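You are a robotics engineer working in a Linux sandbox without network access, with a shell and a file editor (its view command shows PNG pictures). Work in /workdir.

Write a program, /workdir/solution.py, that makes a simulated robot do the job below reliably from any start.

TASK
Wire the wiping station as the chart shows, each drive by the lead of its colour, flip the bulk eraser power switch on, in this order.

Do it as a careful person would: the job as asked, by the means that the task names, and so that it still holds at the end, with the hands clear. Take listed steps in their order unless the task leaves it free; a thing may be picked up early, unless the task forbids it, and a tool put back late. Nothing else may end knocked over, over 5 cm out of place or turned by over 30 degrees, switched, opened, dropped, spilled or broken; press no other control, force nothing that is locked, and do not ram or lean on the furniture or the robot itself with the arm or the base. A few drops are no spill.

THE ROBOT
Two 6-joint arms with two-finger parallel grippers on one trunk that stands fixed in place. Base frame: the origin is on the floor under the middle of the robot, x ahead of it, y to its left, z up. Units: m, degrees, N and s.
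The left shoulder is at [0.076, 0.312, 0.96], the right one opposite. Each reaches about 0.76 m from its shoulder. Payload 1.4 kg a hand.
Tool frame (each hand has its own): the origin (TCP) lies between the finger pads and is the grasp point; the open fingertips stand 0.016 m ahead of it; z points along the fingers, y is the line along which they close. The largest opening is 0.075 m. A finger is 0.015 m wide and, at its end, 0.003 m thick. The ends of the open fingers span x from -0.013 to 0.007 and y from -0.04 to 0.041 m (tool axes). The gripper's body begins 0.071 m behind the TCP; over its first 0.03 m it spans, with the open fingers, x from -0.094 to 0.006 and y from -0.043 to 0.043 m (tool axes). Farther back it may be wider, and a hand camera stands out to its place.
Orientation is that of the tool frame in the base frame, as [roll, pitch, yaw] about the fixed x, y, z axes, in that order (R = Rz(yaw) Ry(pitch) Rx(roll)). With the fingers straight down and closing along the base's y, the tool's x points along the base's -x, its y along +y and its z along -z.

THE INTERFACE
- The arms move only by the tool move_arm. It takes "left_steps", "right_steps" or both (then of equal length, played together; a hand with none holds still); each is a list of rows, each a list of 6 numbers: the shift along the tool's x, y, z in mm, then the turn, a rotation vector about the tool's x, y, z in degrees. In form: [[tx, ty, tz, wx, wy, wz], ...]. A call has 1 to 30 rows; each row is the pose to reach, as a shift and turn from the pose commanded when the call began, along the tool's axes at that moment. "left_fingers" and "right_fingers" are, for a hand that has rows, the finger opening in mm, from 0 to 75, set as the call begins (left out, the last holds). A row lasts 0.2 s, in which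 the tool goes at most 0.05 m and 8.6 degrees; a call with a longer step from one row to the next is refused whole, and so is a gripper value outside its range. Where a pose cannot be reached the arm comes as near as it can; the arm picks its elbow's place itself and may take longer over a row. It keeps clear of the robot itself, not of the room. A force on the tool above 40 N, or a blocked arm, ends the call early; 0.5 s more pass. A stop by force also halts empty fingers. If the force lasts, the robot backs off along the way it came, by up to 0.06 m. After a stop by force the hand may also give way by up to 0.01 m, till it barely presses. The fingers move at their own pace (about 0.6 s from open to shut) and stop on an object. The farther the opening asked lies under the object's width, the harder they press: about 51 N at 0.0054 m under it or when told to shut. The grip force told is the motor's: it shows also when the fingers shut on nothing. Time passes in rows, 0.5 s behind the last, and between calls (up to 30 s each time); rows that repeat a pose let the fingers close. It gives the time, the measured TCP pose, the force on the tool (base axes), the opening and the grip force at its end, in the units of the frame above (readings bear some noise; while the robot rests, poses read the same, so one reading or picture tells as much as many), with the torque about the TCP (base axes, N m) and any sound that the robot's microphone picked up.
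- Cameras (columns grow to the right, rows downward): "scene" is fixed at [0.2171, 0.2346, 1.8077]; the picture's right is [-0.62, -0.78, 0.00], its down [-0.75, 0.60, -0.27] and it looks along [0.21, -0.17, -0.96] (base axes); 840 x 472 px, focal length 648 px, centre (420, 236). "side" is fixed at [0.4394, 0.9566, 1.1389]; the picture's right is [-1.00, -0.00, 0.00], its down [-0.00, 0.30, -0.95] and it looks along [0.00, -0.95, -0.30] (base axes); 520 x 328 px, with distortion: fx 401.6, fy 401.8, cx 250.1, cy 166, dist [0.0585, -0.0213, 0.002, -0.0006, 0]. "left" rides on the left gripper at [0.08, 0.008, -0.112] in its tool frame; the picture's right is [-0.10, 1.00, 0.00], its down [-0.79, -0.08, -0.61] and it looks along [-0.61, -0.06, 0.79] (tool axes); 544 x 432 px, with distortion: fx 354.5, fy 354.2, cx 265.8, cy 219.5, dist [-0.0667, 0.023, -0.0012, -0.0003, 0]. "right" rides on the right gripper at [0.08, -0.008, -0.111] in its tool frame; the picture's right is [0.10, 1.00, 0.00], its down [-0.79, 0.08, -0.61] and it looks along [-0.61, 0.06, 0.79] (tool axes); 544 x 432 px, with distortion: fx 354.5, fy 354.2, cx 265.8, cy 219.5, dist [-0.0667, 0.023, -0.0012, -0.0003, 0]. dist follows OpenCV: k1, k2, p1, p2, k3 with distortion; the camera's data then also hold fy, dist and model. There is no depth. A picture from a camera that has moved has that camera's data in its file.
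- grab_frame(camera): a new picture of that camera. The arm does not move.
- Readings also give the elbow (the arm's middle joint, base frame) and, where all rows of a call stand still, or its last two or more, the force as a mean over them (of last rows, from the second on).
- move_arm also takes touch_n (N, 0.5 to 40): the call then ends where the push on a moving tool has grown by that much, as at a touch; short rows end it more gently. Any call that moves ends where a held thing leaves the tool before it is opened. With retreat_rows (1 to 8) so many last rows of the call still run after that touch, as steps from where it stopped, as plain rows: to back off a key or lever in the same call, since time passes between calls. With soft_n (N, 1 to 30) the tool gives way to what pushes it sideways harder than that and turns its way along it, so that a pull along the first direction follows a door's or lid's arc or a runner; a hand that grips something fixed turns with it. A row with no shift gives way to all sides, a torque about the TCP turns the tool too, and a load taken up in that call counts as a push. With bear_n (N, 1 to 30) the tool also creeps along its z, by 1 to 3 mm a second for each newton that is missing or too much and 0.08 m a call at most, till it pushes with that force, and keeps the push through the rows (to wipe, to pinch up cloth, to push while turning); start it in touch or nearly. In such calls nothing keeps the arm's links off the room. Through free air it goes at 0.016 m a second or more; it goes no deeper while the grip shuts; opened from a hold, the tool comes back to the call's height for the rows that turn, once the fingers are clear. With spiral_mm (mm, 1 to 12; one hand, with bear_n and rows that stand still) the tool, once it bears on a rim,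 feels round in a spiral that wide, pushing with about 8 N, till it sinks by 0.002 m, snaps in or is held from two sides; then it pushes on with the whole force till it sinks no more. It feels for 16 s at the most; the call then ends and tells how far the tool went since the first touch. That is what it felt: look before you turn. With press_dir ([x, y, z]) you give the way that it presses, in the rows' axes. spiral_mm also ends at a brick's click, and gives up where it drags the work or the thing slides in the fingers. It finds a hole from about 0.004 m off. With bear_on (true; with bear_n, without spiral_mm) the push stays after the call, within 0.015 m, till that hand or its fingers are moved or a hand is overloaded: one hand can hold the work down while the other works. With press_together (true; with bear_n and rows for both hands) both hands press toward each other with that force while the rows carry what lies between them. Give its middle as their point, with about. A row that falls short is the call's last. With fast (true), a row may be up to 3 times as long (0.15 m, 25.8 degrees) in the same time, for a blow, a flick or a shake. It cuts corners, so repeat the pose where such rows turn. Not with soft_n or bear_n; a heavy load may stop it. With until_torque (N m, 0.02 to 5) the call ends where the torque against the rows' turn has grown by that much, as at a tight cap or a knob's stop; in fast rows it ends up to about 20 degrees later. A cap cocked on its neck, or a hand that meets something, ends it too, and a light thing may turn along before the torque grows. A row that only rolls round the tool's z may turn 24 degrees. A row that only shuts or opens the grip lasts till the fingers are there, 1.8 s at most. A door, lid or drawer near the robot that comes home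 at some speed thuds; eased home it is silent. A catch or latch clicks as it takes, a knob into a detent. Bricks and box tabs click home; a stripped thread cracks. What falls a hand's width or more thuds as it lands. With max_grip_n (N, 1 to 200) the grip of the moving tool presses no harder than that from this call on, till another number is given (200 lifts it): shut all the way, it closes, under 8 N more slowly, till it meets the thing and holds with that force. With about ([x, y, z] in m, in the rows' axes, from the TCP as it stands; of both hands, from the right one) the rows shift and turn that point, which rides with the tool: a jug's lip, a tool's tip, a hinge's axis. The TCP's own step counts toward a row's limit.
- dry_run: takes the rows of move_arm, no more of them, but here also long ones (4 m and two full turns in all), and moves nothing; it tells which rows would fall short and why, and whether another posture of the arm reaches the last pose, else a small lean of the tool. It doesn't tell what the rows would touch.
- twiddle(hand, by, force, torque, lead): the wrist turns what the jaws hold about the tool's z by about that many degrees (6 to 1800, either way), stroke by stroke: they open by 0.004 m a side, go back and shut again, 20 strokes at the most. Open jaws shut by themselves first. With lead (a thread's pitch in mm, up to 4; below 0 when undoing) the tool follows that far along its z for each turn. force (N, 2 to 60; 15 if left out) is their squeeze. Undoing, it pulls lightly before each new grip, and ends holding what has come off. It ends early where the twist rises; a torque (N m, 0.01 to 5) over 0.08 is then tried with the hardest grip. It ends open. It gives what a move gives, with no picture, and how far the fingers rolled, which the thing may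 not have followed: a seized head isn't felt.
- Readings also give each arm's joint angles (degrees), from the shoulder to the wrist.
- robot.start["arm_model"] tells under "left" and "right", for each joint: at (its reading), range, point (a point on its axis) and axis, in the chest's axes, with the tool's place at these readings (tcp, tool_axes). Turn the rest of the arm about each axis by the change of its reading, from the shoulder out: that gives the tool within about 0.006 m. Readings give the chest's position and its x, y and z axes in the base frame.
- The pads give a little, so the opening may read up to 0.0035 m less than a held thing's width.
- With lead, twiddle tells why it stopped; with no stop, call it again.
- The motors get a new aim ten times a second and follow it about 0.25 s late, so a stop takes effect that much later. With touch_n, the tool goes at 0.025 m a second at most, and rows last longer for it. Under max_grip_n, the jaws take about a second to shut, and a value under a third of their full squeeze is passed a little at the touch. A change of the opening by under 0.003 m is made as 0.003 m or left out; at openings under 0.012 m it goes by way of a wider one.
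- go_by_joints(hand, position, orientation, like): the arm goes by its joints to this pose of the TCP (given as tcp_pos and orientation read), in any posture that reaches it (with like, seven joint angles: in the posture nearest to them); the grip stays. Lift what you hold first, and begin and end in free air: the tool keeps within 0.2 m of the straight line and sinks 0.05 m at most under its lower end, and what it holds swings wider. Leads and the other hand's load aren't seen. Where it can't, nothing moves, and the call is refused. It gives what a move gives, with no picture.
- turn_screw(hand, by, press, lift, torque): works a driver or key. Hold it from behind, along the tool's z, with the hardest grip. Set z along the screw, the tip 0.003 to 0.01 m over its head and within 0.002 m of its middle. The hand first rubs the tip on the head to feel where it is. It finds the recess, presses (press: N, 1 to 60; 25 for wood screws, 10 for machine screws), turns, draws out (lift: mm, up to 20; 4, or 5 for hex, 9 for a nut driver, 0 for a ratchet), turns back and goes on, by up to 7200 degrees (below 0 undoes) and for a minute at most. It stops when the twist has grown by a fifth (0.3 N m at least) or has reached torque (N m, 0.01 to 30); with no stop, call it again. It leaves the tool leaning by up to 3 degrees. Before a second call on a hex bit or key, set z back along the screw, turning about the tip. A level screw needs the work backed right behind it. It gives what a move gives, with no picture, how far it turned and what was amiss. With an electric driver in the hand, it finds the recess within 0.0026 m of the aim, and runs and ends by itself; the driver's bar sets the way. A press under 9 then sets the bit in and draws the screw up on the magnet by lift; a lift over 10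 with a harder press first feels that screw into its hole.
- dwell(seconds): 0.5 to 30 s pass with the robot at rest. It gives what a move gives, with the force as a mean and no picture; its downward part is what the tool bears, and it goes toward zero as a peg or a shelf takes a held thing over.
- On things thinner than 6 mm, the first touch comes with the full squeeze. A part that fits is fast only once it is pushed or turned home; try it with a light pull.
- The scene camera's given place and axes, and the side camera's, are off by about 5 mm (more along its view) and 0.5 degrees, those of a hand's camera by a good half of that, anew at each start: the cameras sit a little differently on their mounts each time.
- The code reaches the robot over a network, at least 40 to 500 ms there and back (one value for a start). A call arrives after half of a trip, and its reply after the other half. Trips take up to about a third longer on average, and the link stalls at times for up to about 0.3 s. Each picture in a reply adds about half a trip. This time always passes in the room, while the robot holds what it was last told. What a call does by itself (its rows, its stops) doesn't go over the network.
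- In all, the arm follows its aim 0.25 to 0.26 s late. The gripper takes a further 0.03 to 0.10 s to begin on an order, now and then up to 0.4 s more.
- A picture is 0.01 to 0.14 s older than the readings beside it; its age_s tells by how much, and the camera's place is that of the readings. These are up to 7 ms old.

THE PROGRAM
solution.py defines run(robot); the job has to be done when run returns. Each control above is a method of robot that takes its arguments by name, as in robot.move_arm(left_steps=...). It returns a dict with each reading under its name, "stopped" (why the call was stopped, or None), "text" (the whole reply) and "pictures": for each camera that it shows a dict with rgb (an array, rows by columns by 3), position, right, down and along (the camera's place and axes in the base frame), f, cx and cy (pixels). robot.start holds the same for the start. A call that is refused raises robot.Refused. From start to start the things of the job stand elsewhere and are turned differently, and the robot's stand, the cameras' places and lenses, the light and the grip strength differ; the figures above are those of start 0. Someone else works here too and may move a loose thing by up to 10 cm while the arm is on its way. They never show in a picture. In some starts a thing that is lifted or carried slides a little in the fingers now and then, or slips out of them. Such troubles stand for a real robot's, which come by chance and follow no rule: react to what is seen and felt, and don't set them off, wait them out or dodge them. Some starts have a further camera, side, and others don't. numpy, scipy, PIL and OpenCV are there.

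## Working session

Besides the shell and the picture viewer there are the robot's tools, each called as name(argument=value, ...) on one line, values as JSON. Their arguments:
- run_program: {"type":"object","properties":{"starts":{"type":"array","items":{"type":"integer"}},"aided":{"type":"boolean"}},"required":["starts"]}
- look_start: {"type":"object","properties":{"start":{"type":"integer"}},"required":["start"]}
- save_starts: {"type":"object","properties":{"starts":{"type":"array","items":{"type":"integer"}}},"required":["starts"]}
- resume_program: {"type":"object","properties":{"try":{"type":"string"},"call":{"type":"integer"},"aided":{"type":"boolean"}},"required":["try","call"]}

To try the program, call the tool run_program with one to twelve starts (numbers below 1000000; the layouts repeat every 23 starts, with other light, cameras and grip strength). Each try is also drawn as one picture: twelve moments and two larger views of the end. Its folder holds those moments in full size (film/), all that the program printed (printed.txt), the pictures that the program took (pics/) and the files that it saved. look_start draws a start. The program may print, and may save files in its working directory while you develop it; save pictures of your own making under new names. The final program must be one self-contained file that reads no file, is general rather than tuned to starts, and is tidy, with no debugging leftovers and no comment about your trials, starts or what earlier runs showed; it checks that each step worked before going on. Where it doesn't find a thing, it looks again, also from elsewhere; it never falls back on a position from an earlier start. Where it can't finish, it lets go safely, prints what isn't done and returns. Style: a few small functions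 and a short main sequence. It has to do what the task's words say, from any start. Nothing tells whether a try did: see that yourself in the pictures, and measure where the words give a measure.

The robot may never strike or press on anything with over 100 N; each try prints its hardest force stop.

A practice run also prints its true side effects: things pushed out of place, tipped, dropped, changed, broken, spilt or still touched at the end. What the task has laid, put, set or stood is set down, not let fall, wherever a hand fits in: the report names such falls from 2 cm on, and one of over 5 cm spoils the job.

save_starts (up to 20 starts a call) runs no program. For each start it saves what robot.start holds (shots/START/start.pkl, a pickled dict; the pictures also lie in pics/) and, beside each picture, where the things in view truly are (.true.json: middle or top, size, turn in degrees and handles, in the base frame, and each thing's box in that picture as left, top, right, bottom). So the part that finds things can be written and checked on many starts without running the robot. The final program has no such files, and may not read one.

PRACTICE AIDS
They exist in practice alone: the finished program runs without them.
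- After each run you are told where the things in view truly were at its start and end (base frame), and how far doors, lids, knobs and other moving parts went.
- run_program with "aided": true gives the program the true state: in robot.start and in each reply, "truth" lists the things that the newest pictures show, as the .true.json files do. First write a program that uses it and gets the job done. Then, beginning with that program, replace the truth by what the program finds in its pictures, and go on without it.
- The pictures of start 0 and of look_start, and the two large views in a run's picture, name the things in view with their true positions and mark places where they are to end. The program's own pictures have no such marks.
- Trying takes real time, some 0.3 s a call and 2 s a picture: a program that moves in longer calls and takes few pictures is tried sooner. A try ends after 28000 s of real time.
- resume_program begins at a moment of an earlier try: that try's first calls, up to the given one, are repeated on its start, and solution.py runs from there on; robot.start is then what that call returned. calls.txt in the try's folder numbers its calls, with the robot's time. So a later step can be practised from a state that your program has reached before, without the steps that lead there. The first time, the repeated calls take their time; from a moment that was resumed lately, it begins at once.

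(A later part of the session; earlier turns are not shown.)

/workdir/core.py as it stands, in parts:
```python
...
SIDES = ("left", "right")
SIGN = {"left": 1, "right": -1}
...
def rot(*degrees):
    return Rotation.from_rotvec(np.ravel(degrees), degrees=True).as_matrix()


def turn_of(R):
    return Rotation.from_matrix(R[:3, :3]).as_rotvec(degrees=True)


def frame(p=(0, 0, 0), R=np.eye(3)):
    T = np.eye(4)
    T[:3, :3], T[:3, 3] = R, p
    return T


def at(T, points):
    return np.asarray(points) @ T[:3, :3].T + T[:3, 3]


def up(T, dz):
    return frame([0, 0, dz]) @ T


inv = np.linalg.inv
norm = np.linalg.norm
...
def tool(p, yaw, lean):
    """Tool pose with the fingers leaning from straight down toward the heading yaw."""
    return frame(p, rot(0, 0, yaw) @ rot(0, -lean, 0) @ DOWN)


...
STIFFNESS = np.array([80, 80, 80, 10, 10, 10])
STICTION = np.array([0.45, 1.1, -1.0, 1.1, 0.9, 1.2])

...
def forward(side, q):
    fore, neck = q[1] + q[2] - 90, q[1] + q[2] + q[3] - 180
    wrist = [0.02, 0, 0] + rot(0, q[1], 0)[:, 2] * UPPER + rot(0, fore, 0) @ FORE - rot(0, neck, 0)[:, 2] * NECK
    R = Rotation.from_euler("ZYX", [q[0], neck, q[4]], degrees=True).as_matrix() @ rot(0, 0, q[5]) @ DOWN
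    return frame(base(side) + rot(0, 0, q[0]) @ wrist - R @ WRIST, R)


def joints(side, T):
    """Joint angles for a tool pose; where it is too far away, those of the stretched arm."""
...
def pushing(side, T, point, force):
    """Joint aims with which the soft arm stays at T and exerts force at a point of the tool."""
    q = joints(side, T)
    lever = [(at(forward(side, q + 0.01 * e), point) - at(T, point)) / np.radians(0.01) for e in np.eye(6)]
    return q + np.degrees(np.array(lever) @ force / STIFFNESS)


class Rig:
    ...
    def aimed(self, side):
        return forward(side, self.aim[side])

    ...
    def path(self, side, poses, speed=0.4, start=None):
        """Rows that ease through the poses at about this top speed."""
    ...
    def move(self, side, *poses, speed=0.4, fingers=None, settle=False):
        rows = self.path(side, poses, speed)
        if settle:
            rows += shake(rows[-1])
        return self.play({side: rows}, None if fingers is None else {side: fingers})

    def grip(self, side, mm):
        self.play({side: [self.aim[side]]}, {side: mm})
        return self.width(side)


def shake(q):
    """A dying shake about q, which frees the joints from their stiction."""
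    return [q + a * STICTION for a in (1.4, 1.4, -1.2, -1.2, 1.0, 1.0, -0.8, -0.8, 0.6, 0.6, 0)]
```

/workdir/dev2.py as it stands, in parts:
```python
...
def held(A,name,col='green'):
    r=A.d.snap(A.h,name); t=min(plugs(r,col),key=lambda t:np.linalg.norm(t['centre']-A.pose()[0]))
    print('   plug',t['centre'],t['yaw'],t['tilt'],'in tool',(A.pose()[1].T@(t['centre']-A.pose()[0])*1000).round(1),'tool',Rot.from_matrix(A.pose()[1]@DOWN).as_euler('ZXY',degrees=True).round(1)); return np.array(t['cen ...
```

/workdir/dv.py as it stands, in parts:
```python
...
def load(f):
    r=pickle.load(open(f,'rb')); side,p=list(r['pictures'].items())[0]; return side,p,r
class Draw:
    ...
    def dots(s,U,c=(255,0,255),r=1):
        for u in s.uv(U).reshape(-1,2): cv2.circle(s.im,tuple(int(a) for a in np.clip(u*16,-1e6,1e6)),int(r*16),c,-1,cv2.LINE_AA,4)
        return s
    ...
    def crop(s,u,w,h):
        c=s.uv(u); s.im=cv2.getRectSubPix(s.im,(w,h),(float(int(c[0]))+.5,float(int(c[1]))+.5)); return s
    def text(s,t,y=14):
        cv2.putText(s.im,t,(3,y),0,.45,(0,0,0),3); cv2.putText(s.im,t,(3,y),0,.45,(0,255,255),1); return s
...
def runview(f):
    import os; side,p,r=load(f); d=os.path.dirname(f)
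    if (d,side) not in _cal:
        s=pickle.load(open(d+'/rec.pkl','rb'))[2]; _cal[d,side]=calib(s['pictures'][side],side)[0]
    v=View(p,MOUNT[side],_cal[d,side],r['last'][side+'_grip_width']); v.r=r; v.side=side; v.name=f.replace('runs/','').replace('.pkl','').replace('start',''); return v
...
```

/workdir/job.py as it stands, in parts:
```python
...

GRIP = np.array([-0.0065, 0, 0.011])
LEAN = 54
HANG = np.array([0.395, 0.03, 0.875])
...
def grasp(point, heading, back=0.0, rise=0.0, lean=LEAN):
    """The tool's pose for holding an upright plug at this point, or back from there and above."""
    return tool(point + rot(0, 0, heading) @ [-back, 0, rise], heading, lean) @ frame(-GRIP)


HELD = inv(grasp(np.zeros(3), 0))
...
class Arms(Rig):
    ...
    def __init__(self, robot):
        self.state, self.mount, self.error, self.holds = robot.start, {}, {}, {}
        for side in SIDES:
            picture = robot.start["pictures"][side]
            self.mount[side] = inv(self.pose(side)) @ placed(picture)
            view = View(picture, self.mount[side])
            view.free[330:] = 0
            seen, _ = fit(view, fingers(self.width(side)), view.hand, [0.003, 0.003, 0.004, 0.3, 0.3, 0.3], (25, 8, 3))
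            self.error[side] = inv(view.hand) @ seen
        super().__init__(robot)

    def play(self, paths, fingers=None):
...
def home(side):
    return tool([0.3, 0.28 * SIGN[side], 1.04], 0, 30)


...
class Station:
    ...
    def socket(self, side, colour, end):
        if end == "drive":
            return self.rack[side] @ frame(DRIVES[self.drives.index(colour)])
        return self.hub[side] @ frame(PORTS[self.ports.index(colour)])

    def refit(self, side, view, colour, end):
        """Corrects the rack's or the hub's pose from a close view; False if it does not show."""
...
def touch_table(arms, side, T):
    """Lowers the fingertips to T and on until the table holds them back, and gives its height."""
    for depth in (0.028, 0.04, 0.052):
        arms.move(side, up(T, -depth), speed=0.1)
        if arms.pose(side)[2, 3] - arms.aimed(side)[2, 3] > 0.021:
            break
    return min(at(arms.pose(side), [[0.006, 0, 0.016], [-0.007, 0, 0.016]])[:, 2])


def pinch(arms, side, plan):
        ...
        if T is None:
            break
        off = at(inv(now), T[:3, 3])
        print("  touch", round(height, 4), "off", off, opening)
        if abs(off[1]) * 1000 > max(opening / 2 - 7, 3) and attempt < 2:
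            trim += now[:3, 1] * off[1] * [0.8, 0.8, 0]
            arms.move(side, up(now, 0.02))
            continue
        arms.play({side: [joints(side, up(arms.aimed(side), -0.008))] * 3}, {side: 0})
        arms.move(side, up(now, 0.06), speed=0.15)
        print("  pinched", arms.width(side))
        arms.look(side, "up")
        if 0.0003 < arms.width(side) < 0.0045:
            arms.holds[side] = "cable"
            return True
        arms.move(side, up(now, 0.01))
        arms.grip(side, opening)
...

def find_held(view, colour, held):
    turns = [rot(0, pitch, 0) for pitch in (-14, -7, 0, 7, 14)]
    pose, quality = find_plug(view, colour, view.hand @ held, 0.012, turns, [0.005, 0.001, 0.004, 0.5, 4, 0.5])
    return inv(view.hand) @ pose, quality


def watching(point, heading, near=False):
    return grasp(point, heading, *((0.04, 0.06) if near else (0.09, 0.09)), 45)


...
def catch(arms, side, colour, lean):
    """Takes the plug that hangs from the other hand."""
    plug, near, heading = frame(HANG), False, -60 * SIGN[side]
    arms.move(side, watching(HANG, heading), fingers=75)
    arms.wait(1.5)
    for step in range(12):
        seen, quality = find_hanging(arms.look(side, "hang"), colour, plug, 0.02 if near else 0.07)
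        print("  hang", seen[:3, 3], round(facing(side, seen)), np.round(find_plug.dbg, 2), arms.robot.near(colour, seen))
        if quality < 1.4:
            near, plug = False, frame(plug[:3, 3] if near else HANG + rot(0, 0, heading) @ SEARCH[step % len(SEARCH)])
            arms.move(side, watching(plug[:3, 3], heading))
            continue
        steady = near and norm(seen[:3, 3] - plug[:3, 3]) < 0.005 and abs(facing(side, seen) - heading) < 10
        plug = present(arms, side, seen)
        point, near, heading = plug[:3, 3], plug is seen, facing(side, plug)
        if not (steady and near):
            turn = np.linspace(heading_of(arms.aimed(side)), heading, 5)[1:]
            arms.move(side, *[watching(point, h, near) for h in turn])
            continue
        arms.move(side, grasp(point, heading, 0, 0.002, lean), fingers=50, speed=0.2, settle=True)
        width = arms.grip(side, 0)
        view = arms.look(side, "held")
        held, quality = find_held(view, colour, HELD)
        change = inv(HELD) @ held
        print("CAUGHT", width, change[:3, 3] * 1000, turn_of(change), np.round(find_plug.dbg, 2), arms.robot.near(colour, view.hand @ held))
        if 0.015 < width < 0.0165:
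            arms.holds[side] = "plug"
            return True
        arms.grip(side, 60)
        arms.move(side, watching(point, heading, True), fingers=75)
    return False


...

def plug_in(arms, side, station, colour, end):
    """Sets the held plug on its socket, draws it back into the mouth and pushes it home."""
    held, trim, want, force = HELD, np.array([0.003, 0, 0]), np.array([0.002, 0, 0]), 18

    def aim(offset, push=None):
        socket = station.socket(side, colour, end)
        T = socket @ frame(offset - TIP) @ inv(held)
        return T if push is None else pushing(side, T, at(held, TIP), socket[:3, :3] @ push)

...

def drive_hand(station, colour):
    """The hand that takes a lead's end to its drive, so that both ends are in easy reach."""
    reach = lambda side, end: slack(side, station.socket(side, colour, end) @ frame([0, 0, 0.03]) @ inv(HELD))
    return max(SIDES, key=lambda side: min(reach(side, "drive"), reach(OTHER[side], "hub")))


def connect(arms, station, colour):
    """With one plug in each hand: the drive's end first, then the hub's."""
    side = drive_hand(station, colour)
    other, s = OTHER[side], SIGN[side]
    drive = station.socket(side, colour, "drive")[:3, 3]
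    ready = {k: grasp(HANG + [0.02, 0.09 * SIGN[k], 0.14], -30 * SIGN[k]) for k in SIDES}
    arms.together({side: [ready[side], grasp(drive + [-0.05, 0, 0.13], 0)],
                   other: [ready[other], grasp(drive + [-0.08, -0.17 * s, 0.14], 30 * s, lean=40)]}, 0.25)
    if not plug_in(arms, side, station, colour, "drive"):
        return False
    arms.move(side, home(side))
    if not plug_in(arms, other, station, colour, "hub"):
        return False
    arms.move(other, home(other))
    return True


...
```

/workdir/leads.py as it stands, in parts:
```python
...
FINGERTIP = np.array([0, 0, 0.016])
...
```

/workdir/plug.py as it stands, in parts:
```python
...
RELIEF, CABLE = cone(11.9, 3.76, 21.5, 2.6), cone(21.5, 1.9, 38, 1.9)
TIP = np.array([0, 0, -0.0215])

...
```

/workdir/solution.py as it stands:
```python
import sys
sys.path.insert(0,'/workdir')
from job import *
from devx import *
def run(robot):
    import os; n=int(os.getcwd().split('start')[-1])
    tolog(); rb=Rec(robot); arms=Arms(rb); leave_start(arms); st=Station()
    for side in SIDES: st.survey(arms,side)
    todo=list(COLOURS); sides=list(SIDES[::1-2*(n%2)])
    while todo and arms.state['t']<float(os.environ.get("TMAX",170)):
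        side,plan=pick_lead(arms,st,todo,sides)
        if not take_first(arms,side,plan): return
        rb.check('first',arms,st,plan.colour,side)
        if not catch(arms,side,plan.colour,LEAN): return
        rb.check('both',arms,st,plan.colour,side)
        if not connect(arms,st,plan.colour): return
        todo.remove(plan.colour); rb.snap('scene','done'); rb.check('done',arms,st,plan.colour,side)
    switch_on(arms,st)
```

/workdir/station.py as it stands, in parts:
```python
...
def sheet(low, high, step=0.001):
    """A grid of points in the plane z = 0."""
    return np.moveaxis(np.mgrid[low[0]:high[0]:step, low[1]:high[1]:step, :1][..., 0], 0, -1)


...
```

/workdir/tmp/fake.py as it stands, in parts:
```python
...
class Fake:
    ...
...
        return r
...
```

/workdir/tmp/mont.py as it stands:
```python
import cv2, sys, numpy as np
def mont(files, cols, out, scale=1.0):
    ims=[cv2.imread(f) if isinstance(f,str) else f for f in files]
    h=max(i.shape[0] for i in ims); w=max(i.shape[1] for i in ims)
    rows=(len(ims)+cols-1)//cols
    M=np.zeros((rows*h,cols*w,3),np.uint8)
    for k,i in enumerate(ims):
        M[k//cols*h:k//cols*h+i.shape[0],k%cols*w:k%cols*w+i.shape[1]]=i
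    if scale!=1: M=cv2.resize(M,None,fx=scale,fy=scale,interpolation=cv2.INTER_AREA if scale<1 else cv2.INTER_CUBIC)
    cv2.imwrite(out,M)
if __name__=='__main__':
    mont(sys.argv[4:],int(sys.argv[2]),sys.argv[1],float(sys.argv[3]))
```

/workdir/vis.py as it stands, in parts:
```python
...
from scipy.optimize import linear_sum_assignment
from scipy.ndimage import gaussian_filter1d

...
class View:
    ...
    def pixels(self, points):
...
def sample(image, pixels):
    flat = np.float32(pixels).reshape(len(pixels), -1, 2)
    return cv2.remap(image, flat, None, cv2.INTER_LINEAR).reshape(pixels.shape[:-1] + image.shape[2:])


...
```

View /workdir/tmp/a.png

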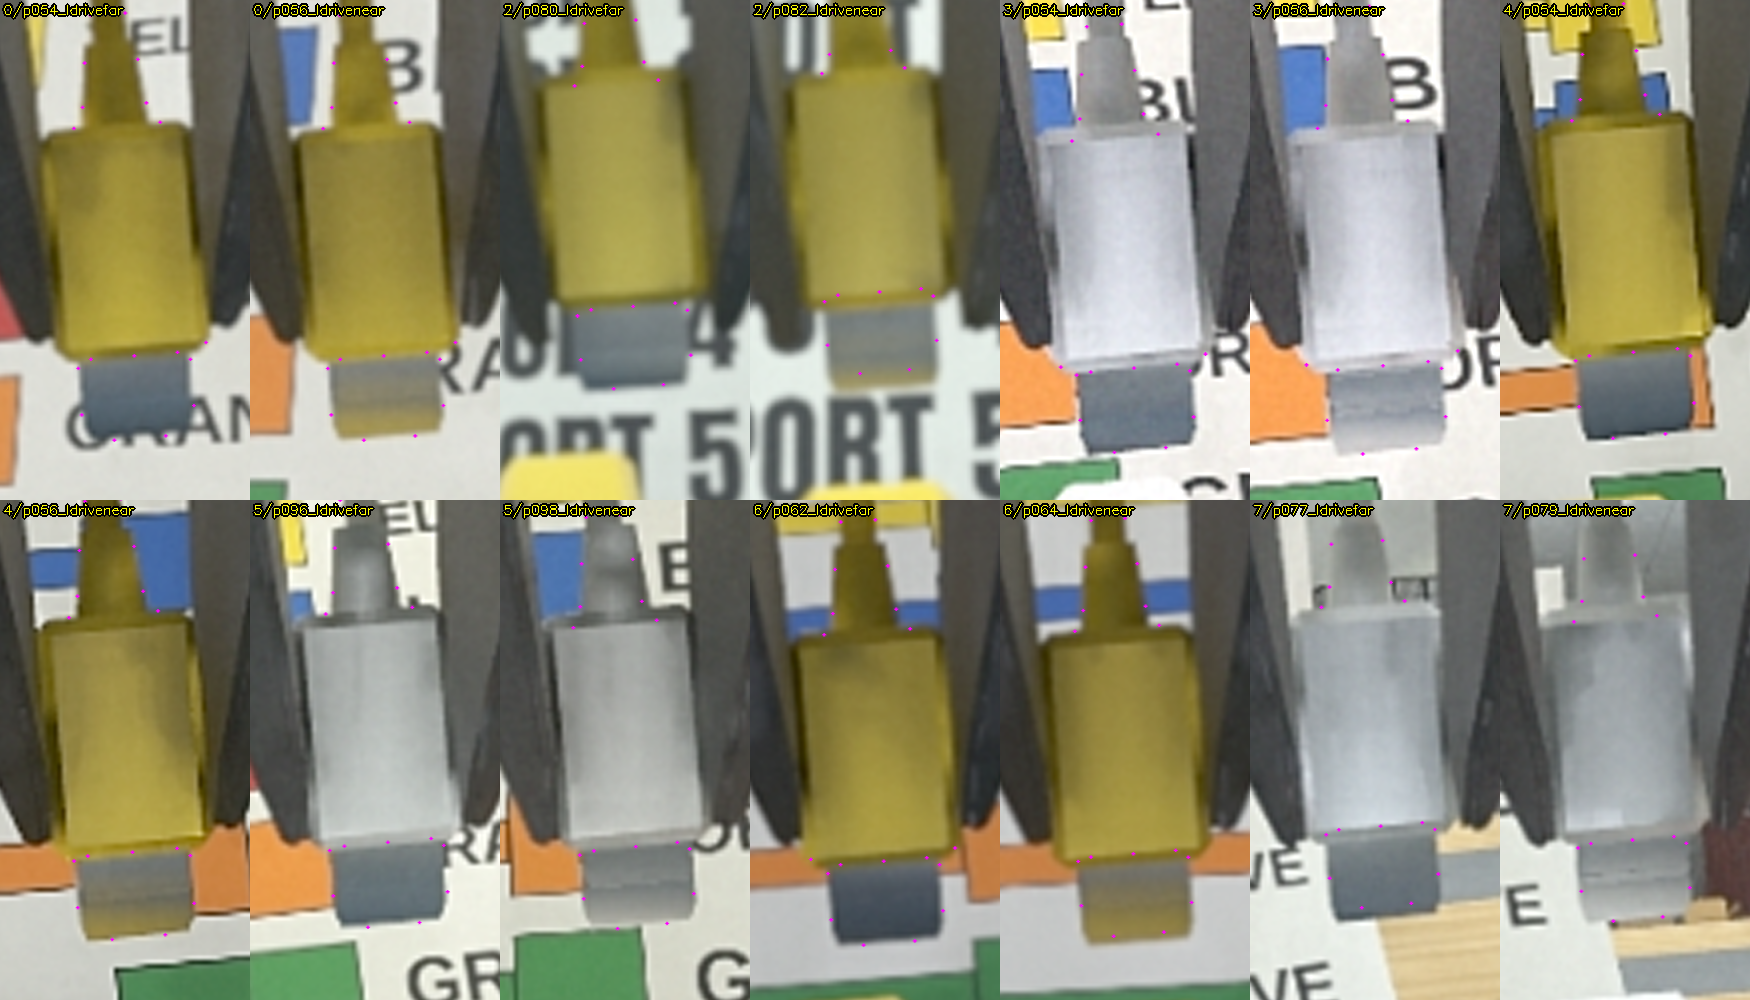

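```bash
cd /workdir
cat > tmp/i5.py <<'E'
import sys; sys.path.insert(0,'/workdir')
from dv import *
from job import *
import plug
np.set_printoptions(precision=1,suppress=True,linewidth=170,floatmode='fixed')
def fh(views,col):
    v=views[-1]
    # front plane of the plug, rectified
    grid=sheet((-0.012,-0.034),(0.0121,0.024),0.0002)[...,[2,0,1]]+[-0.003,0,0]
    ims=[sample(w.rgb,w.pixels(at(w.hand@HELD,grid))) for w in views]
    ims=[np.sqrt(i) for i in ims]
    ys,zs=grid[:,0,1]*1000,grid[0,:,2]*1000
    def prof(lo,hi):
        m=(abs(ys)>=lo)&(abs(ys)<=hi); return np.exp(np.mean([np.log(norm(np.gradient(gaussian_filter1d(i[m].mean(0),1,axis=0),axis=0),axis=1)+.01) for i in ims],0))
    return zs,prof(0,4.5),prof(4.6,6.6),np.mean(ims,0)**2
out=[]
for n in (0,2,3,4,5,6,7):
    d=f'runs/020_start{n}'; st,col,_=pickle.load(open(glob.glob(d+'/c*both.pkl')[0],'rb'))[1]
    V=[runview(f) for f in sorted(glob.glob(d+'/p*drive*.pkl'))[:2]]
    zs,a,b,im=fh(V,col); im=cv2.resize(np.ascontiguousarray(im.transpose(1,0,2)[::-1,::-1,::-1]).astype('u1'),None,fx=2,fy=2)
    pl=np.full((im.shape[0],120,3),255,'u1')
    for p,c in((a,(0,0,255)),(b,(255,0,0))): cv2.polylines(pl,[np.int32(np.c_[p*150,(len(p)-1-np.arange(len(p)))*2])],False,c)
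    out.append(np.hstack([im,pl]))
mont(out,4,'tmp/a.png',1)
E
python3 tmp/i5.py
```

```text
(no output)
```

View /workdir/tmp/a.png

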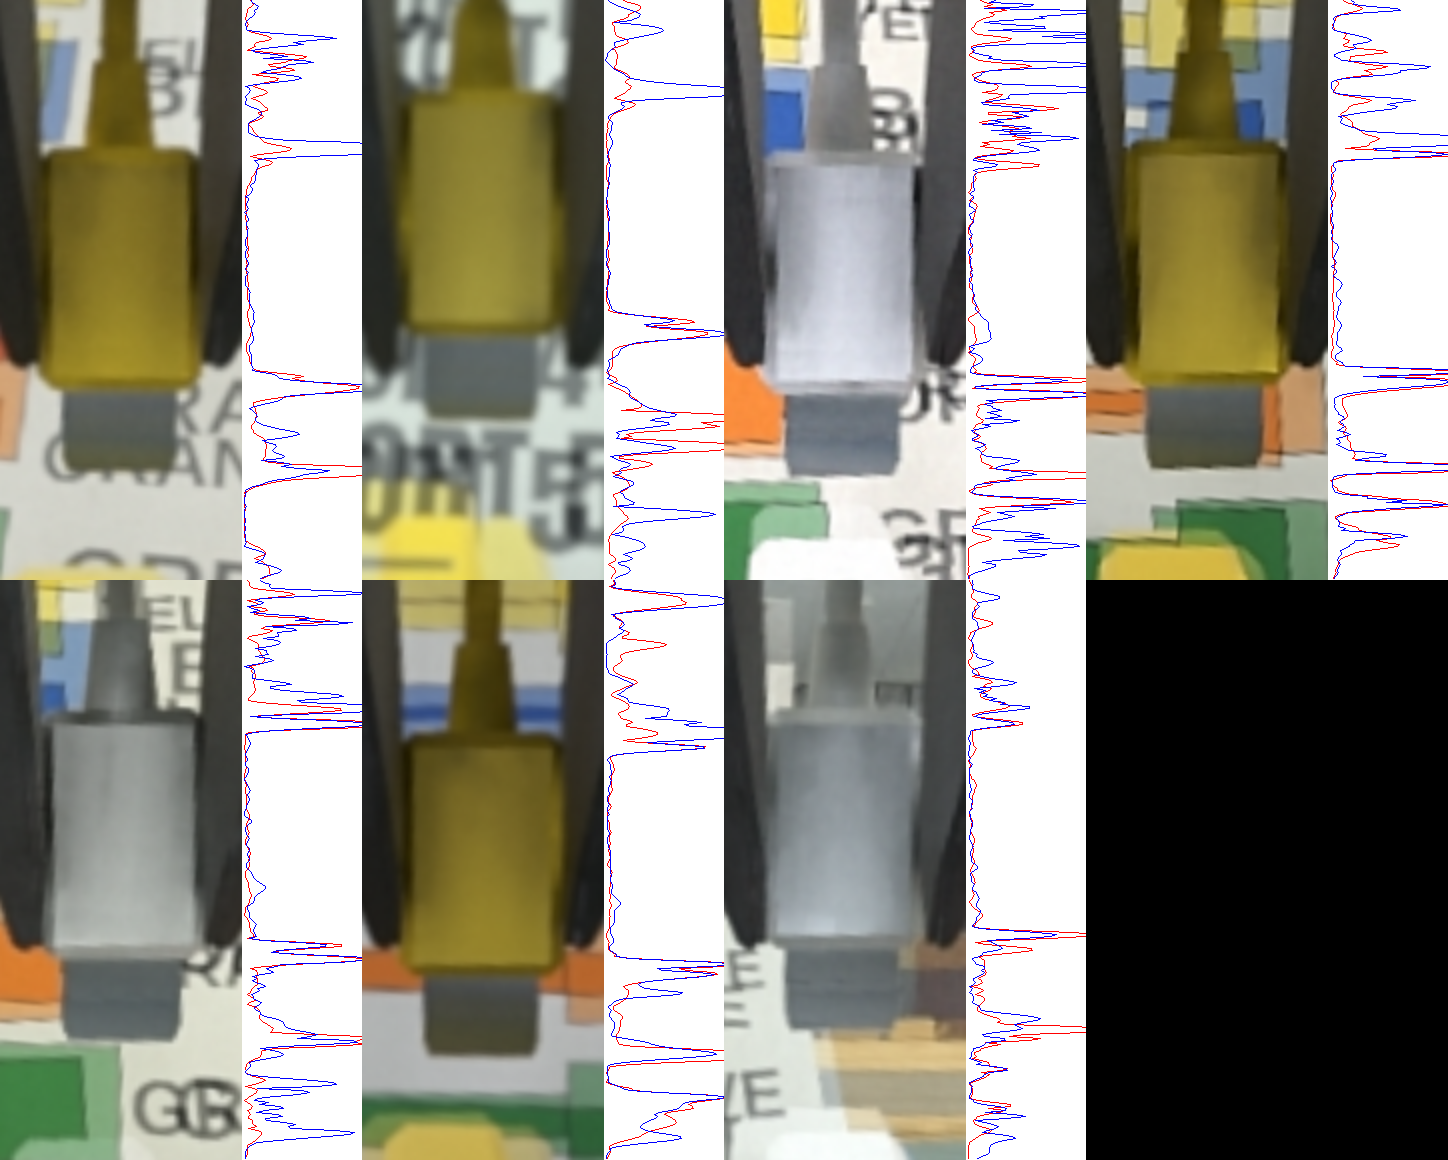

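```bash
cd /workdir && cp job.py tmp/job_020.py && python3 - <<'E'
import re
s=open('job.py').read()
a=s.index('def find_held'); b=s.index('def watching')
s=s[:a]+'''def find_held(views):
    """The pose in the hand of a plug that the fingers have centred: its blank face and its tip show how high it sits."""
    grid = sheet((-0.0044, -0.036), (0.0045, 0.026), 0.0002)[..., [2, 0, 1]] + EDGE * [1, 0, 0]
    shades = [np.sqrt(sample(view.rgb, view.pixels(at(view.hand @ HELD, grid)))).mean(0) for view in views]
    edges = np.exp(np.mean([np.log(norm(gaussian_filter1d(shade, 1, 0, 1), axis=1) + 0.01) for shade in shades], 0)) ** 0.5
    near = maximum_filter1d(edges, 7)
    score = lambda k: near[k] + near[k + 42] + 0.5 * near[k + 162] - 4 * edges[k + 58:k + 150].mean() - edges[k + 7:k + 35].mean()
    end = max(range(8, 140), key=score)
    end += edges[end - 6:end + 7].argmax() - 6
    return HELD @ frame([0, 0, grid[0, end, 2] - EDGE[2]])


'''+s[b:]
a=s.index('def plug_in'); b=s.index('def drive_hand')
s=s[:a]+'''class Plugging:
    """A held plug at its socket. Places are those of its tip, in the socket's axes."""

    def __init__(self, arms, side, station, colour, end):
        self.arms, self.side, self.station, self.target = arms, side, station, (colour, end)
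        self.held, self.socket = HELD, station.socket(side, colour, end)
        self.trim, self.depths = np.zeros(3), []

    def pose(self, place, tilt=0):
        return self.socket @ frame(place, rot(0, tilt, 0)) @ frame(-TIP) @ inv(self.held)

    def row(self, place, force, going=(0, 0, 0), tilt=0):
        """Joint aims for exerting a force at a place, with what the joints' friction takes when the tip is on its way."""
        T = self.pose(place, tilt)
        way = joints(self.side, self.pose(place + 0.001 * np.array(going), tilt)) - joints(self.side, T)
        return pushing(self.side, T, at(self.held, TIP), self.socket[:3, :3] @ force) + FRICTION * np.tanh(way / 0.03)

    def look(self, tag):
        self.view = self.arms.look(self.side, self.target[1] + tag)
        self.station.refit(self.side, self.view, *self.target)
        self.seen = inv(self.station.socket(self.side, *self.target)) @ self.view.hand
        print("  ", self.target[1], tag, "miss", (self.miss() * 1000).round(1), turn_of(self.seen @ self.held).round(1), "trim", (self.trim * 1000).round(1),
              self.arms.robot.near(self.target[0], self.view.hand @ self.held))
        return self.view

    def miss(self):
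        return at(self.seen @ self.held, TIP)

    def approach(self):
        views = []
        for place in ((-0.04, 0, 0.035), (0.004, 0, 0.016)):
            self.arms.move(self.side, self.pose(place), speed=0.25)
            views.append(self.look("near"))
            self.socket = self.station.socket(self.side, *self.target)
        self.held = self.gauged = find_held(views)
        self.depths = []
        print("   held", (inv(HELD) @ self.held)[:3, 3] * 1000)

    def land(self, place):
        """Sets the tip down. That it stands on the top tells how far ahead in the fingers the plug is."""
        aim = place + self.trim
        hover = self.arms.path(self.side, [self.pose(aim + [0, 0, 0.006])], 0.15)
        self.arms.play({self.side: hover + shake(hover[-1]) + [self.row(aim, [0, 0, -f], (0, 0, -1)) for f in (0, 2, 4, 4)]})
        before = at(self.held, TIP)
        view = self.look("land")
        edge = at(self.gauged, EDGE)
        ray = (edge - at(inv(view.hand), view.eye[:3, 3])) * [1, 0, 1]
        self.depths.append(np.clip(-at(self.seen, edge)[2] / (self.seen[2, :3] @ ray), -0.06, 0.06))
        self.held = frame(ray * np.median(self.depths + [max(self.depths)])) @ self.gauged
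        self.landed = aim + self.seen[:3, :3] @ (at(self.held, TIP) - before)
        self.trim = self.trim + (place - self.miss() + self.landed - aim) * [1, 1, 0] * (0.9 if len(self.depths) == 1 else 0.6)
        print("      depths", np.round(self.depths, 3) * 150, "miss", (self.miss() * 1000).round(1))

    def draw_back(self):
        """Drags the tip over the socket's mouth and presses."""
        x = self.miss()[0]
        rows = [self.row(self.landed - [way, 0, 0], [-3.6, 0, -4], (-1, 0, 0)) for way in np.linspace(0, x + 0.007, 8)]
        rows += [self.row(self.landed - [x + way, 0, 0], [0, 0, -f], (0, 0, -1)) for way, f in ((0.005, 7), (0.002, 10), (0, 10), (0, 10), (0, 4))]
        self.arms.play({self.side: rows})
        self.look("drag")

    def seat(self):
        """Pushes the entered plug home, rocking it."""
        for force in (18, 23, 27, 27):
            place = at(inv(self.socket) @ self.arms.pose(self.side) @ self.held, TIP) - [0, 0, 0.002]
            steps = ((0.5, 0), (1, 0), (1, 0), (1, 4), (1, 4), (1, -4), (1, -4), (0.5, 0), (0, 0), (0, 0))
            self.arms.play({self.side: [self.row(place, [0, 0, -share * force], tilt=tilt) for share, tilt in steps]})
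            snapped = "snap" in self.arms.heard
            self.look("seat")
            print("SEAT", force, self.arms.heard)
            if snapped:
                return True
            if self.miss()[2] > -0.002:
                break
        return False

    def leave(self):
        self.arms.play({self.side: [joints(self.side, self.arms.pose(self.side))]}, {self.side: 32})
        self.arms.move(self.side, self.pose((-0.035, 0, 0.002)), self.pose((-0.08, 0, 0.035)), speed=0.25)
        self.arms.look(self.side, "left")


def plug_in(arms, side, station, colour, end):
    """Sets the held plug down behind its socket, draws it back into the mouth and pushes it home."""
    plug = Plugging(arms, side, station, colour, end)
    for aside in (0, 0.0007, -0.0007):
        plug.approach()
        for attempt in range(5):
            plug.land(np.array([0.005, aside, 0]))
            x, y, z = plug.miss()
            if z > -0.002 and abs(y - aside) < 0.0012 and 0 < x < 0.009:
                plug.draw_back()
            if plug.miss()[2] < -0.002 and plug.seat():
                plug.leave()
                return True
            if plug.miss()[2] < -0.002:
                return False
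    return False


'''+s[b:]
s=s.replace("GRIP = np.array([-0.0065, 0, 0.011])","GRIP = np.array([-0.0038, 0, 0.0117])")
a=s.index('        arms.move(side, grasp(point, heading, 0, 0.002, lean)'); b=s.index('        arms.grip(side, 60)')
s=s[:a]+'''        arms.move(side, grasp(point, heading, -deeper, rise, lean), fingers=50, speed=0.2, settle=True)
        width = arms.grip(side, 0)
        view = arms.look(side, "held")
        high = (inv(HELD) @ find_held([view]))[2, 3]
        print("CAUGHT", width, round(high * 1000, 1), deeper, rise, arms.robot.near(colour, view.hand @ HELD))
        if width < 0.015:
            deeper = min(deeper + 0.003, 0.01)
        elif not -0.005 < high < 0.0025:
            rise += np.clip(high, -0.005, 0.005)
        elif width < 0.0165 + 0.00003 * step:
            arms.holds[side] = "plug"
            return True
'''+s[b:]
s=s.replace("    plug, near, heading = frame(HANG), False, -60 * SIGN[side]\n","    plug, near, heading, deeper, rise = frame(HANG), False, -60 * SIGN[side], 0.004, 0\n")
s=s.replace("for step in range(12):\n        seen, quality = find_hanging","for step in range(16):\n        seen, quality = find_hanging")
s=s.replace('''    for depth in (0.028, 0.04, 0.052):
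        arms.move(side, up(T, -depth), speed=0.1)
        if arms.pose(side)[2, 3] - arms.aimed(side)[2, 3] > 0.021:
            break
''','''    give = T[2, 3] - forward(side, pushing(side, T, FINGERTIP, [0, 0, -8]))[2, 3]
    for depth in (0.008, 0.018, 0.028):
        arms.move(side, up(T, -give - depth), speed=0.1)
        print("  give", give, arms.pose(side)[2, 3] - arms.aimed(side)[2, 3])
        if arms.pose(side)[2, 3] - arms.aimed(side)[2, 3] > 0.85 * give + 0.001:
            break
''').replace("up(arms.aimed(side), -0.008))] * 3","up(arms.aimed(side), -0.004))] * 3")
s=s.replace('''    if not plug_in(arms, other, station, colour, "hub"):''','''    port = station.socket(other, colour, "hub")[:3, 3]
    arms.move(other, grasp(port + [-0.07, 0, 0.13], 0), speed=0.25)
    if not plug_in(arms, other, station, colour, "hub"):''')
s=s.replace("grasp(drive + [-0.05, 0, 0.13], 0)]","grasp(drive + [-0.08, 0, 0.11], 0)]")
open('job.py','w').write(s)
s=open('plug.py').read()
s=s.replace("TIP = np.array([0, 0, -0.0215])","TIP, EDGE = np.array([0, 0, -0.0215]), np.array([-0.002, 0, -0.0215])")
open('plug.py','w').write(s)
s=open('vis.py').read()
s=s.replace("import gaussian_filter1d","import gaussian_filter1d, maximum_filter1d")
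open('vis.py','w').write(s)
s=open('core.py').read()
s=s.replace("STICTION = ","FRICTION = np.array([0.35, 0.7, 1.0, 1.55, 1.2, 1.35])\nSTICTION = ",1)
open('core.py','w').write(s)
E
cat > tmp/i6.py <<'E'
import sys; sys.path.insert(0,'/workdir')
from dv import *
from job import *
ims=[]
for fs in [[f] for f in sorted(glob.glob('runs/020_start*/p*held.pkl'))]+[sorted(glob.glob(f'runs/020_start{n}/p*drive*.pkl'))[:2] for n in (0,2,3,4,5,6,7)]:
    V=[runview(f) for f in fs]; v=V[0]
    if v.r['last'][v.side+'_grip_width']<.01: continue
    h=find_held(V); d=Draw(v,3,.75); d.dots(v.pixels(at(v.hand@h,EDGE+[[0,-.005,0],[0,.005,0]])),r=1.5)
    ims.append(d.crop(v.pixels(at(v.hand@HELD,[0,0,-.006])),170,330).text(v.name[4:]).text('%.1f'%((inv(HELD)@h)[2,3]*1000),30).im)
mont(ims,10,'tmp/a.png',1)
E
python3 tmp/i6.py; cat tmp/fake.py | head -60; python3 - <<'E'
import sys; sys.path.insert(0,'/workdir')
from job import *
for x,y in ((.36,.38),(.37,.24),(.45,.3),(.55,.33),(.6,.4)):
  for lean in (0,30):
    T=tool([x,y,.756],0,lean); print(x,y,lean,[round((T[2,3]-forward('left',pushing('left',T,FINGERTIP,[0,0,-8]))[2,3])*1000,1)], np.round(1000*np.array([(forward('left',joints('left',T)+e)[2,3]-T[2,3]) for e in np.diag(FRICTION)]),1))
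E
```

```text
"""kinematic dry run of solution.py with canned pictures and stubbed close-up vision"""
import sys,os,pickle,glob,traceback; sys.path.insert(0,'/workdir')
import numpy as np, solution, devx
M=sys.modules.get('job',solution)
from core import *
devx.tolog=solution.tolog=lambda:None
SRC=sys.argv[1] if len(sys.argv)>1 else '4'
class Fake:
    class Refused(Exception): pass
    def __init__(s):
        s.start=pickle.load(open(f'/workdir/runs/019_start{SRC}/rec.pkl','rb'))[2]; s.t=0; s.w={k:.075 for k in SIDES}; s.heard=None; s.k=0
        s.T={k:frame(s.start[k+'_tcp_pos'],Rotation.from_euler('xyz',s.start[k+'_orientation'],degrees=True).as_matrix()) for k in SIDES}
        s.mount={k:inv(s.T[k])@M.placed(s.start['pictures'][k]) for k in SIDES}
    def read(s):
        r=dict(t=round(s.t,1),stopped=None,text='',heard=s.heard); s.heard=None
        for k in SIDES:
            T=s.T[k].copy(); T[2,3]+=max(.74-at(T,[0,0,.016])[2],0)
            r.update({k+'_tcp_pos':T[:3,3].round(4).tolist(),k+'_orientation':Rotation.from_matrix(T[:3,:3]).as_euler('xyz',degrees=True).tolist(),k+'_grip_width':s.w[k],k+'_ft_force':[0,0,0]})
        return r
    def go_by_joints(s,**k): s.t+=.7; return s.read()
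    def dwell(s,seconds): s.t+=seconds; return s.read()
    def move_arm(s,fast=True,**kw):
        where=' < '.join(f.name+':'+str(f.lineno) for f in traceback.extract_stack()[::-1] if f.name not in('move_arm','call','play','move','together','<module>'))[:70]
        for k in SIDES:
            if k+'_steps' in kw:
                rows=np.array(kw[k+'_steps']); assert 1<=len(rows)<=30 and np.isfinite(rows).all(),where
                P=[s.T[k]]+[s.T[k]@frame(r[:3]/1000,rot(r[3:])) for r in rows]
                assert all(norm(a[:3,3]-b[:3,3])<.15 and norm(turn_of(inv(a)@b))<25.8 for a,b in zip(P,P[1:])),where
                m=min(slack(k,T) for T in P)
                if m<5: print('LOW SLACK',k,round(m,1),where)
                s.T[k]=P[-1]
                if 'plug_in' in where and len(rows)>14 and min(T[2,3] for T in P)<P[-1][2,3]-.03: s.heard='snap'
            if k+'_fingers' in kw: s.w[k]=kw[k+'_fingers']/1000 or (.002 if s.T[k][2,3]<.77 else .016 if 'catch' in where or 'unplug' in where else 0)
        s.t+=.6+.2*len(rows); return s.read()
    def grab_frame(s,camera):
        if camera=='scene': return dict(pictures={})
        f=[f.name for f in traceback.extract_stack()]; tag='survey' if 'survey' in f else 'over'
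        if tag=='survey' and s.T[camera][2,3]>1.03: tag='chart'
        d=SRC if tag!='over' else {'left':'4','right':'5'}[camera]
        g=sorted(glob.glob(f'/workdir/runs/019_start{d}/p*_{camera[0]}{tag}{"A" if s.w[camera]<.03 else "B"}.pkl')) or glob.glob(f'/workdir/runs/019_start4/p*_{camera[0]}{tag}B.pkl')
        p=dict(pickle.load(open(g[0],'rb'))['pictures'][camera])
        if not('survey' in f or 'look_past_fingers' in f):
            C=s.T[camera]@s.mount[camera]; p.update(position=C[:3,3],right=C[:3,0],down=C[:3,1],along=C[:3,2])
        return dict(pictures={camera:p})
dice=np.random.default_rng(1); hang=[None]
def find_hanging(view,colour,guess,far):
    if far>.03 and np.allclose(guess[:3,:3],np.eye(3)): return frame(guess[:3,3]+dice.normal(0,.01,3),rot(0,0,dice.uniform(0,180))),2
    return guess.copy(),2
M.find_hanging=find_hanging; M.find_held=lambda v,c,h:(h,2); M.find_plug.dbg=(1,1); M.aim_pinch=lambda v,p:p.pose
M.refit_rack=lambda v,r,o:r; M.refit_rack.dbg=0; M.refit_hub=lambda v,h,f,p:h; M.refit_hub.dbg=0
os.makedirs('/tmp/fake_start'+SRC,exist_ok=True); os.chdir('/tmp/fake_start'+SRC)
devx.Rec.__init__.__defaults__=(False,)
f=Fake(); solution.run(f); print('t',f.t)
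0.36 0.38 0 [np.float64(11.7)] [ 0.  -3.5 -2.3  1.2  0.2  0. ]
0.36 0.38 30 [np.float64(16.5)] [ 0.  -3.5 -3.4 -2.  -0.2  0. ]
0.37 0.24 0 [np.float64(12.1)] [ 0.  -3.6 -2.3  1.3 -0.1  0. ]
0.37 0.24 30 [np.float64(17.0)] [ 0.  -3.6 -3.5 -2.1  0.2  0. ]
0.45 0.3 0 [np.float64(18.0)] [-0.  -4.5 -2.9  1.3  0.  -0. ]
0.45 0.3 30 [np.float64(23.3)] [ 0.  -4.5 -4.  -2.1  0.   0. ]
0.55 0.33 0 [np.float64(28.8)] [-0.  -5.8 -3.6  1.3  0.1 -0. ]
0.55 0.33 30 [np.float64(33.7)] [ 0.  -5.7 -4.8 -2.1 -0.   0. ]
0.6 0.4 0 [np.float64(-180.5)] [-3.7 -9.4 -7.3 -2.4 -3.5 -3.7]
0.6 0.4 30 [np.float64(40.7)] [ 0.  -6.4 -5.3 -2.1 -0.1  0. ]
```

View /workdir/tmp/a.png

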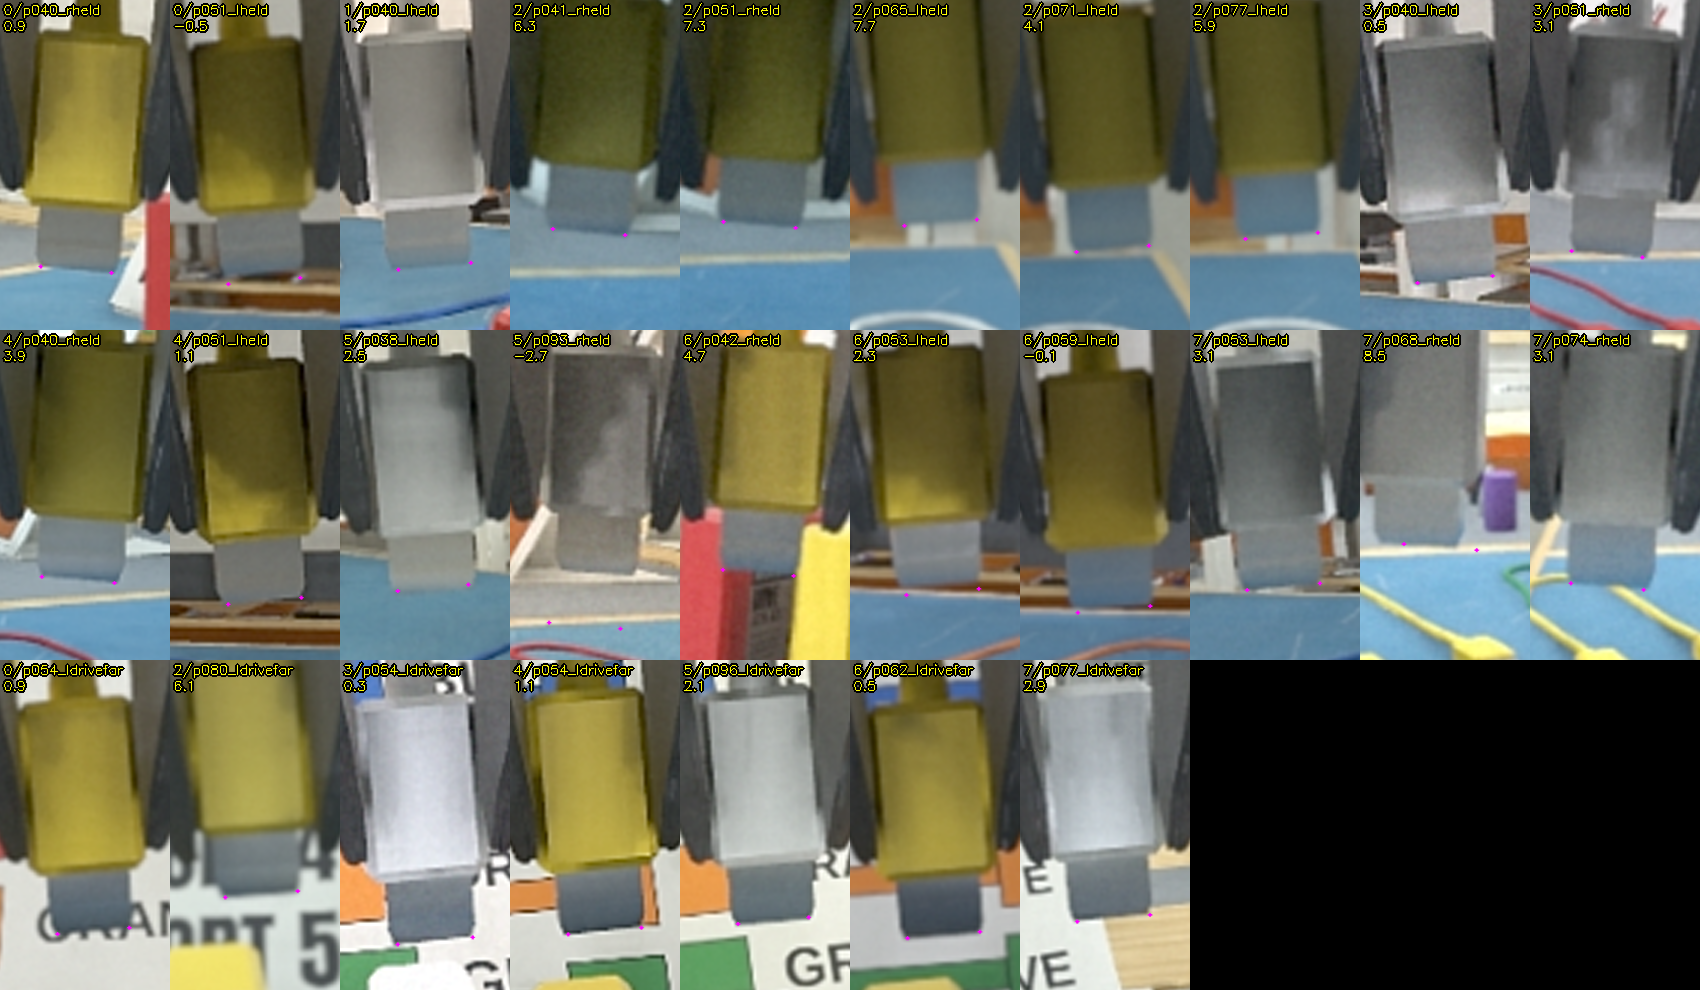

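```bash
cd /workdir && python3 - <<'E'
s=open('job.py').read()
s=s.replace("heading, deeper, rise = frame(HANG), False, -60 * SIGN[side], 0.004, 0\n","heading, deeper = frame(HANG), False, -60 * SIGN[side], 0.004\n")
s=s.replace("grasp(point, heading, -deeper, rise, lean)","grasp(point, heading, -deeper, arms.sag[side], lean)").replace("deeper, rise, arms.robot","deeper, arms.sag[side], arms.robot")
s=s.replace('''        elif not -0.005 < high < 0.0025:
            rise += np.clip(high, -0.005, 0.005)
        elif width < 0.0165 + 0.00003 * step:
''','''        else:
            arms.sag[side] += 0.6 * np.clip(high, -0.006, 0.006)
        if 0.015 < width < 0.0165 + 0.00003 * step and -0.005 < high < 0.0025:
''')
s=s.replace("        super().__init__(robot)\n","        self.sag = dict.fromkeys(SIDES, 0.003)\n        super().__init__(robot)\n")
s=s.replace('''    def approach(self):
        views = []
        for place in ((-0.04, 0, 0.035), (0.004, 0, 0.016)):''','''    def approach(self, aside):
        views = []
        for place in ((-0.04, 8 * aside, 0.035 + 8 * aside), (0.004, 0, 0.016 + 5 * aside)):''').replace("plug.approach()","plug.approach(aside)")
open('job.py','w').write(s)
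s=open('tmp/fake.py').read()
s=s.replace("M.find_held=lambda v,c,h:(h,2)","M.find_held=lambda v:M.HELD").replace("if 'plug_in' in where and len(rows)>14 and min(T[2,3] for T in P)<P[-1][2,3]-.03: s.heard='snap'","if 'seat' in where: s.heard='snap'\n                if 'land' in where or 'draw_back' in where: s.z=s.T[k][2,3]")
s=s.replace("os.makedirs(","_miss=M.Plugging.miss; M.Plugging.miss=lambda p:np.array([.004,0,-.004 if getattr(p,'dragged',0) else 0]); _db=M.Plugging.draw_back\ndef db(p): _db(p); p.dragged=1\nM.Plugging.draw_back=db\nos.makedirs(")
open('tmp/fake.py','w').write(s)
s=open('solution.py').read().replace('"TMAX",170','"TMAX",190')
open('solution.py','w').write(s)
E
TMAX=900 python3 tmp/fake.py 2>&1 | grep -v 'hang\|refit\|near miss\|land miss\|depths\|held\|give\|touch\|pinched\|CHECK\|CAUGHT\|drag miss\|seat miss' | cut -c1-170 | tail -50
```

```text
survey left [0.5874 0.0431 0.8385] [1.302  0.915  3.7619] ['red', 'yellow', 'green', 'blue', 'white', 'orange'] 1.1691514064912927 [0.479  0.0565 0.7648] [ 1.2572  1.0195
chart ['yellow', 'blue', 'red', 'orange', 'green', 'white']
survey right [0.5867 0.0553 0.842 ] [0.0053 0.7009 8.408 ] ['red', 'yellow', 'green', 'blue', 'white', 'orange'] 1.180912401357511 [0.4778 0.0583 0.7678] [-0.0154  0.7061
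plan left yellow [0.359  0.36   0.7518] 0.07800000000000004 0.04 (np.float64(1.834999999999999), np.float64(86.4840809461565), 0)
  present [ 0.  0. 35.] [-0.0035 -0.0082 -0.0033]
  present [ 0.  0. 15.] [-0.0091 -0.0045  0.0054]
  #67 move t=75.6 (1s) l:[0.5499, 0.1167, 0.8264] w=0.016 F=[0, 0, 0]  snap
SEAT 18 snap
  #82 move t=93.2 (1s) r:[0.4527, 0.1392, 0.7536] w=0.016 F=[0, 0, 0]  snap
SEAT 18 snap
plan left green [0.451  0.373  0.7518] 0.07800000000000004 0.03225137781518927 (np.float64(2.294999999999999), np.float64(88.5645281439769), 0)
  #130 move t=150.4 (2s) l:[0.5541, 0.0738, 0.8244] w=0.016 F=[0, 0, 0]  snap
SEAT 18 snap
  #145 move t=167.8 (2s) r:[0.4485, -0.0114, 0.7628] w=0.016 F=[0, 0, 0]  snap
SEAT 18 snap
plan left red [0.566  0.356  0.7518] 0.08000000000000004 0.04 (np.float64(2.941111111111112), np.float64(90.40310968154657), 0)
  #193 move t=223.8 (3s) l:[0.5458, 0.1592, 0.8282] w=0.016 F=[0, 0, 0]  snap
SEAT 18 snap
  #208 move t=240.8 (3s) r:[0.4508, 0.0636, 0.759] w=0.016 F=[0, 0, 0]  snap
SEAT 18 snap
plan right white [ 0.37   -0.26    0.7548] 0.07800000000000004 0.04 (np.float64(1.8899999999999992), np.float64(-100.59611290846497), 0)
  present [ 0.  0. 40.] [0.0271 0.0189 0.0017]
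  present [  0.   0. -20.] [-0.0021 -0.0022 -0.0212]
  #269 move t=312.4 (4s) r:[0.5642, -0.0231, 0.8233] w=0.016 F=[0, 0, 0]  snap
SEAT 18 snap
  #284 move t=330.2 (4s) l:[0.4418, -0.0223, 0.756] w=0.016 F=[0, 0, 0]  snap
SEAT 18 snap
plan right orange [ 0.483  -0.257   0.7548] 0.07600000000000004 0.04 (np.float64(2.494999999999999), np.float64(-83.03257652257695), 0)
  present [  0.   0. -30.] [ 0.0038 -0.0204 -0.0065]
  present [ 0.  0. 70.] [ 0.0051  0.0165 -0.0017]
  #340 move t=396.8 (4s) r:[0.5693, -0.0656, 0.8241] w=0.016 F=[0, 0, 0]  snap
SEAT 18 snap
  #355 move t=414.2 (4s) l:[0.4467, 0.0518, 0.7601] w=0.016 F=[0, 0, 0]  snap
SEAT 18 snap
plan right blue [ 0.561  -0.26    0.7548] 0.08000000000000004 0.021654494744036 (np.float64(2.8050000000000006), np.float64(-83.1549456782479), 0)
  #403 move t=470.6 (5s) l:[0.5585, 0.0305, 0.822] w=0.016 F=[0, 0, 0]  snap
SEAT 18 snap
  #418 move t=488.6 (5s) r:[0.4518, 0.1013, 0.7565] w=0.016 F=[0, 0, 0]  snap
SEAT 18 snap
switch 0
switch -0.01 [-0.01   0.     0.006] 
switch 0 [0.    0.    0.006] 
switch 0.008 [0.008 0.    0.006] 
switch 0.016 [ 0.016 -0.     0.006] 
switch 0.024 [ 0.024 -0.     0.006] 
t 504.6000000000003
```

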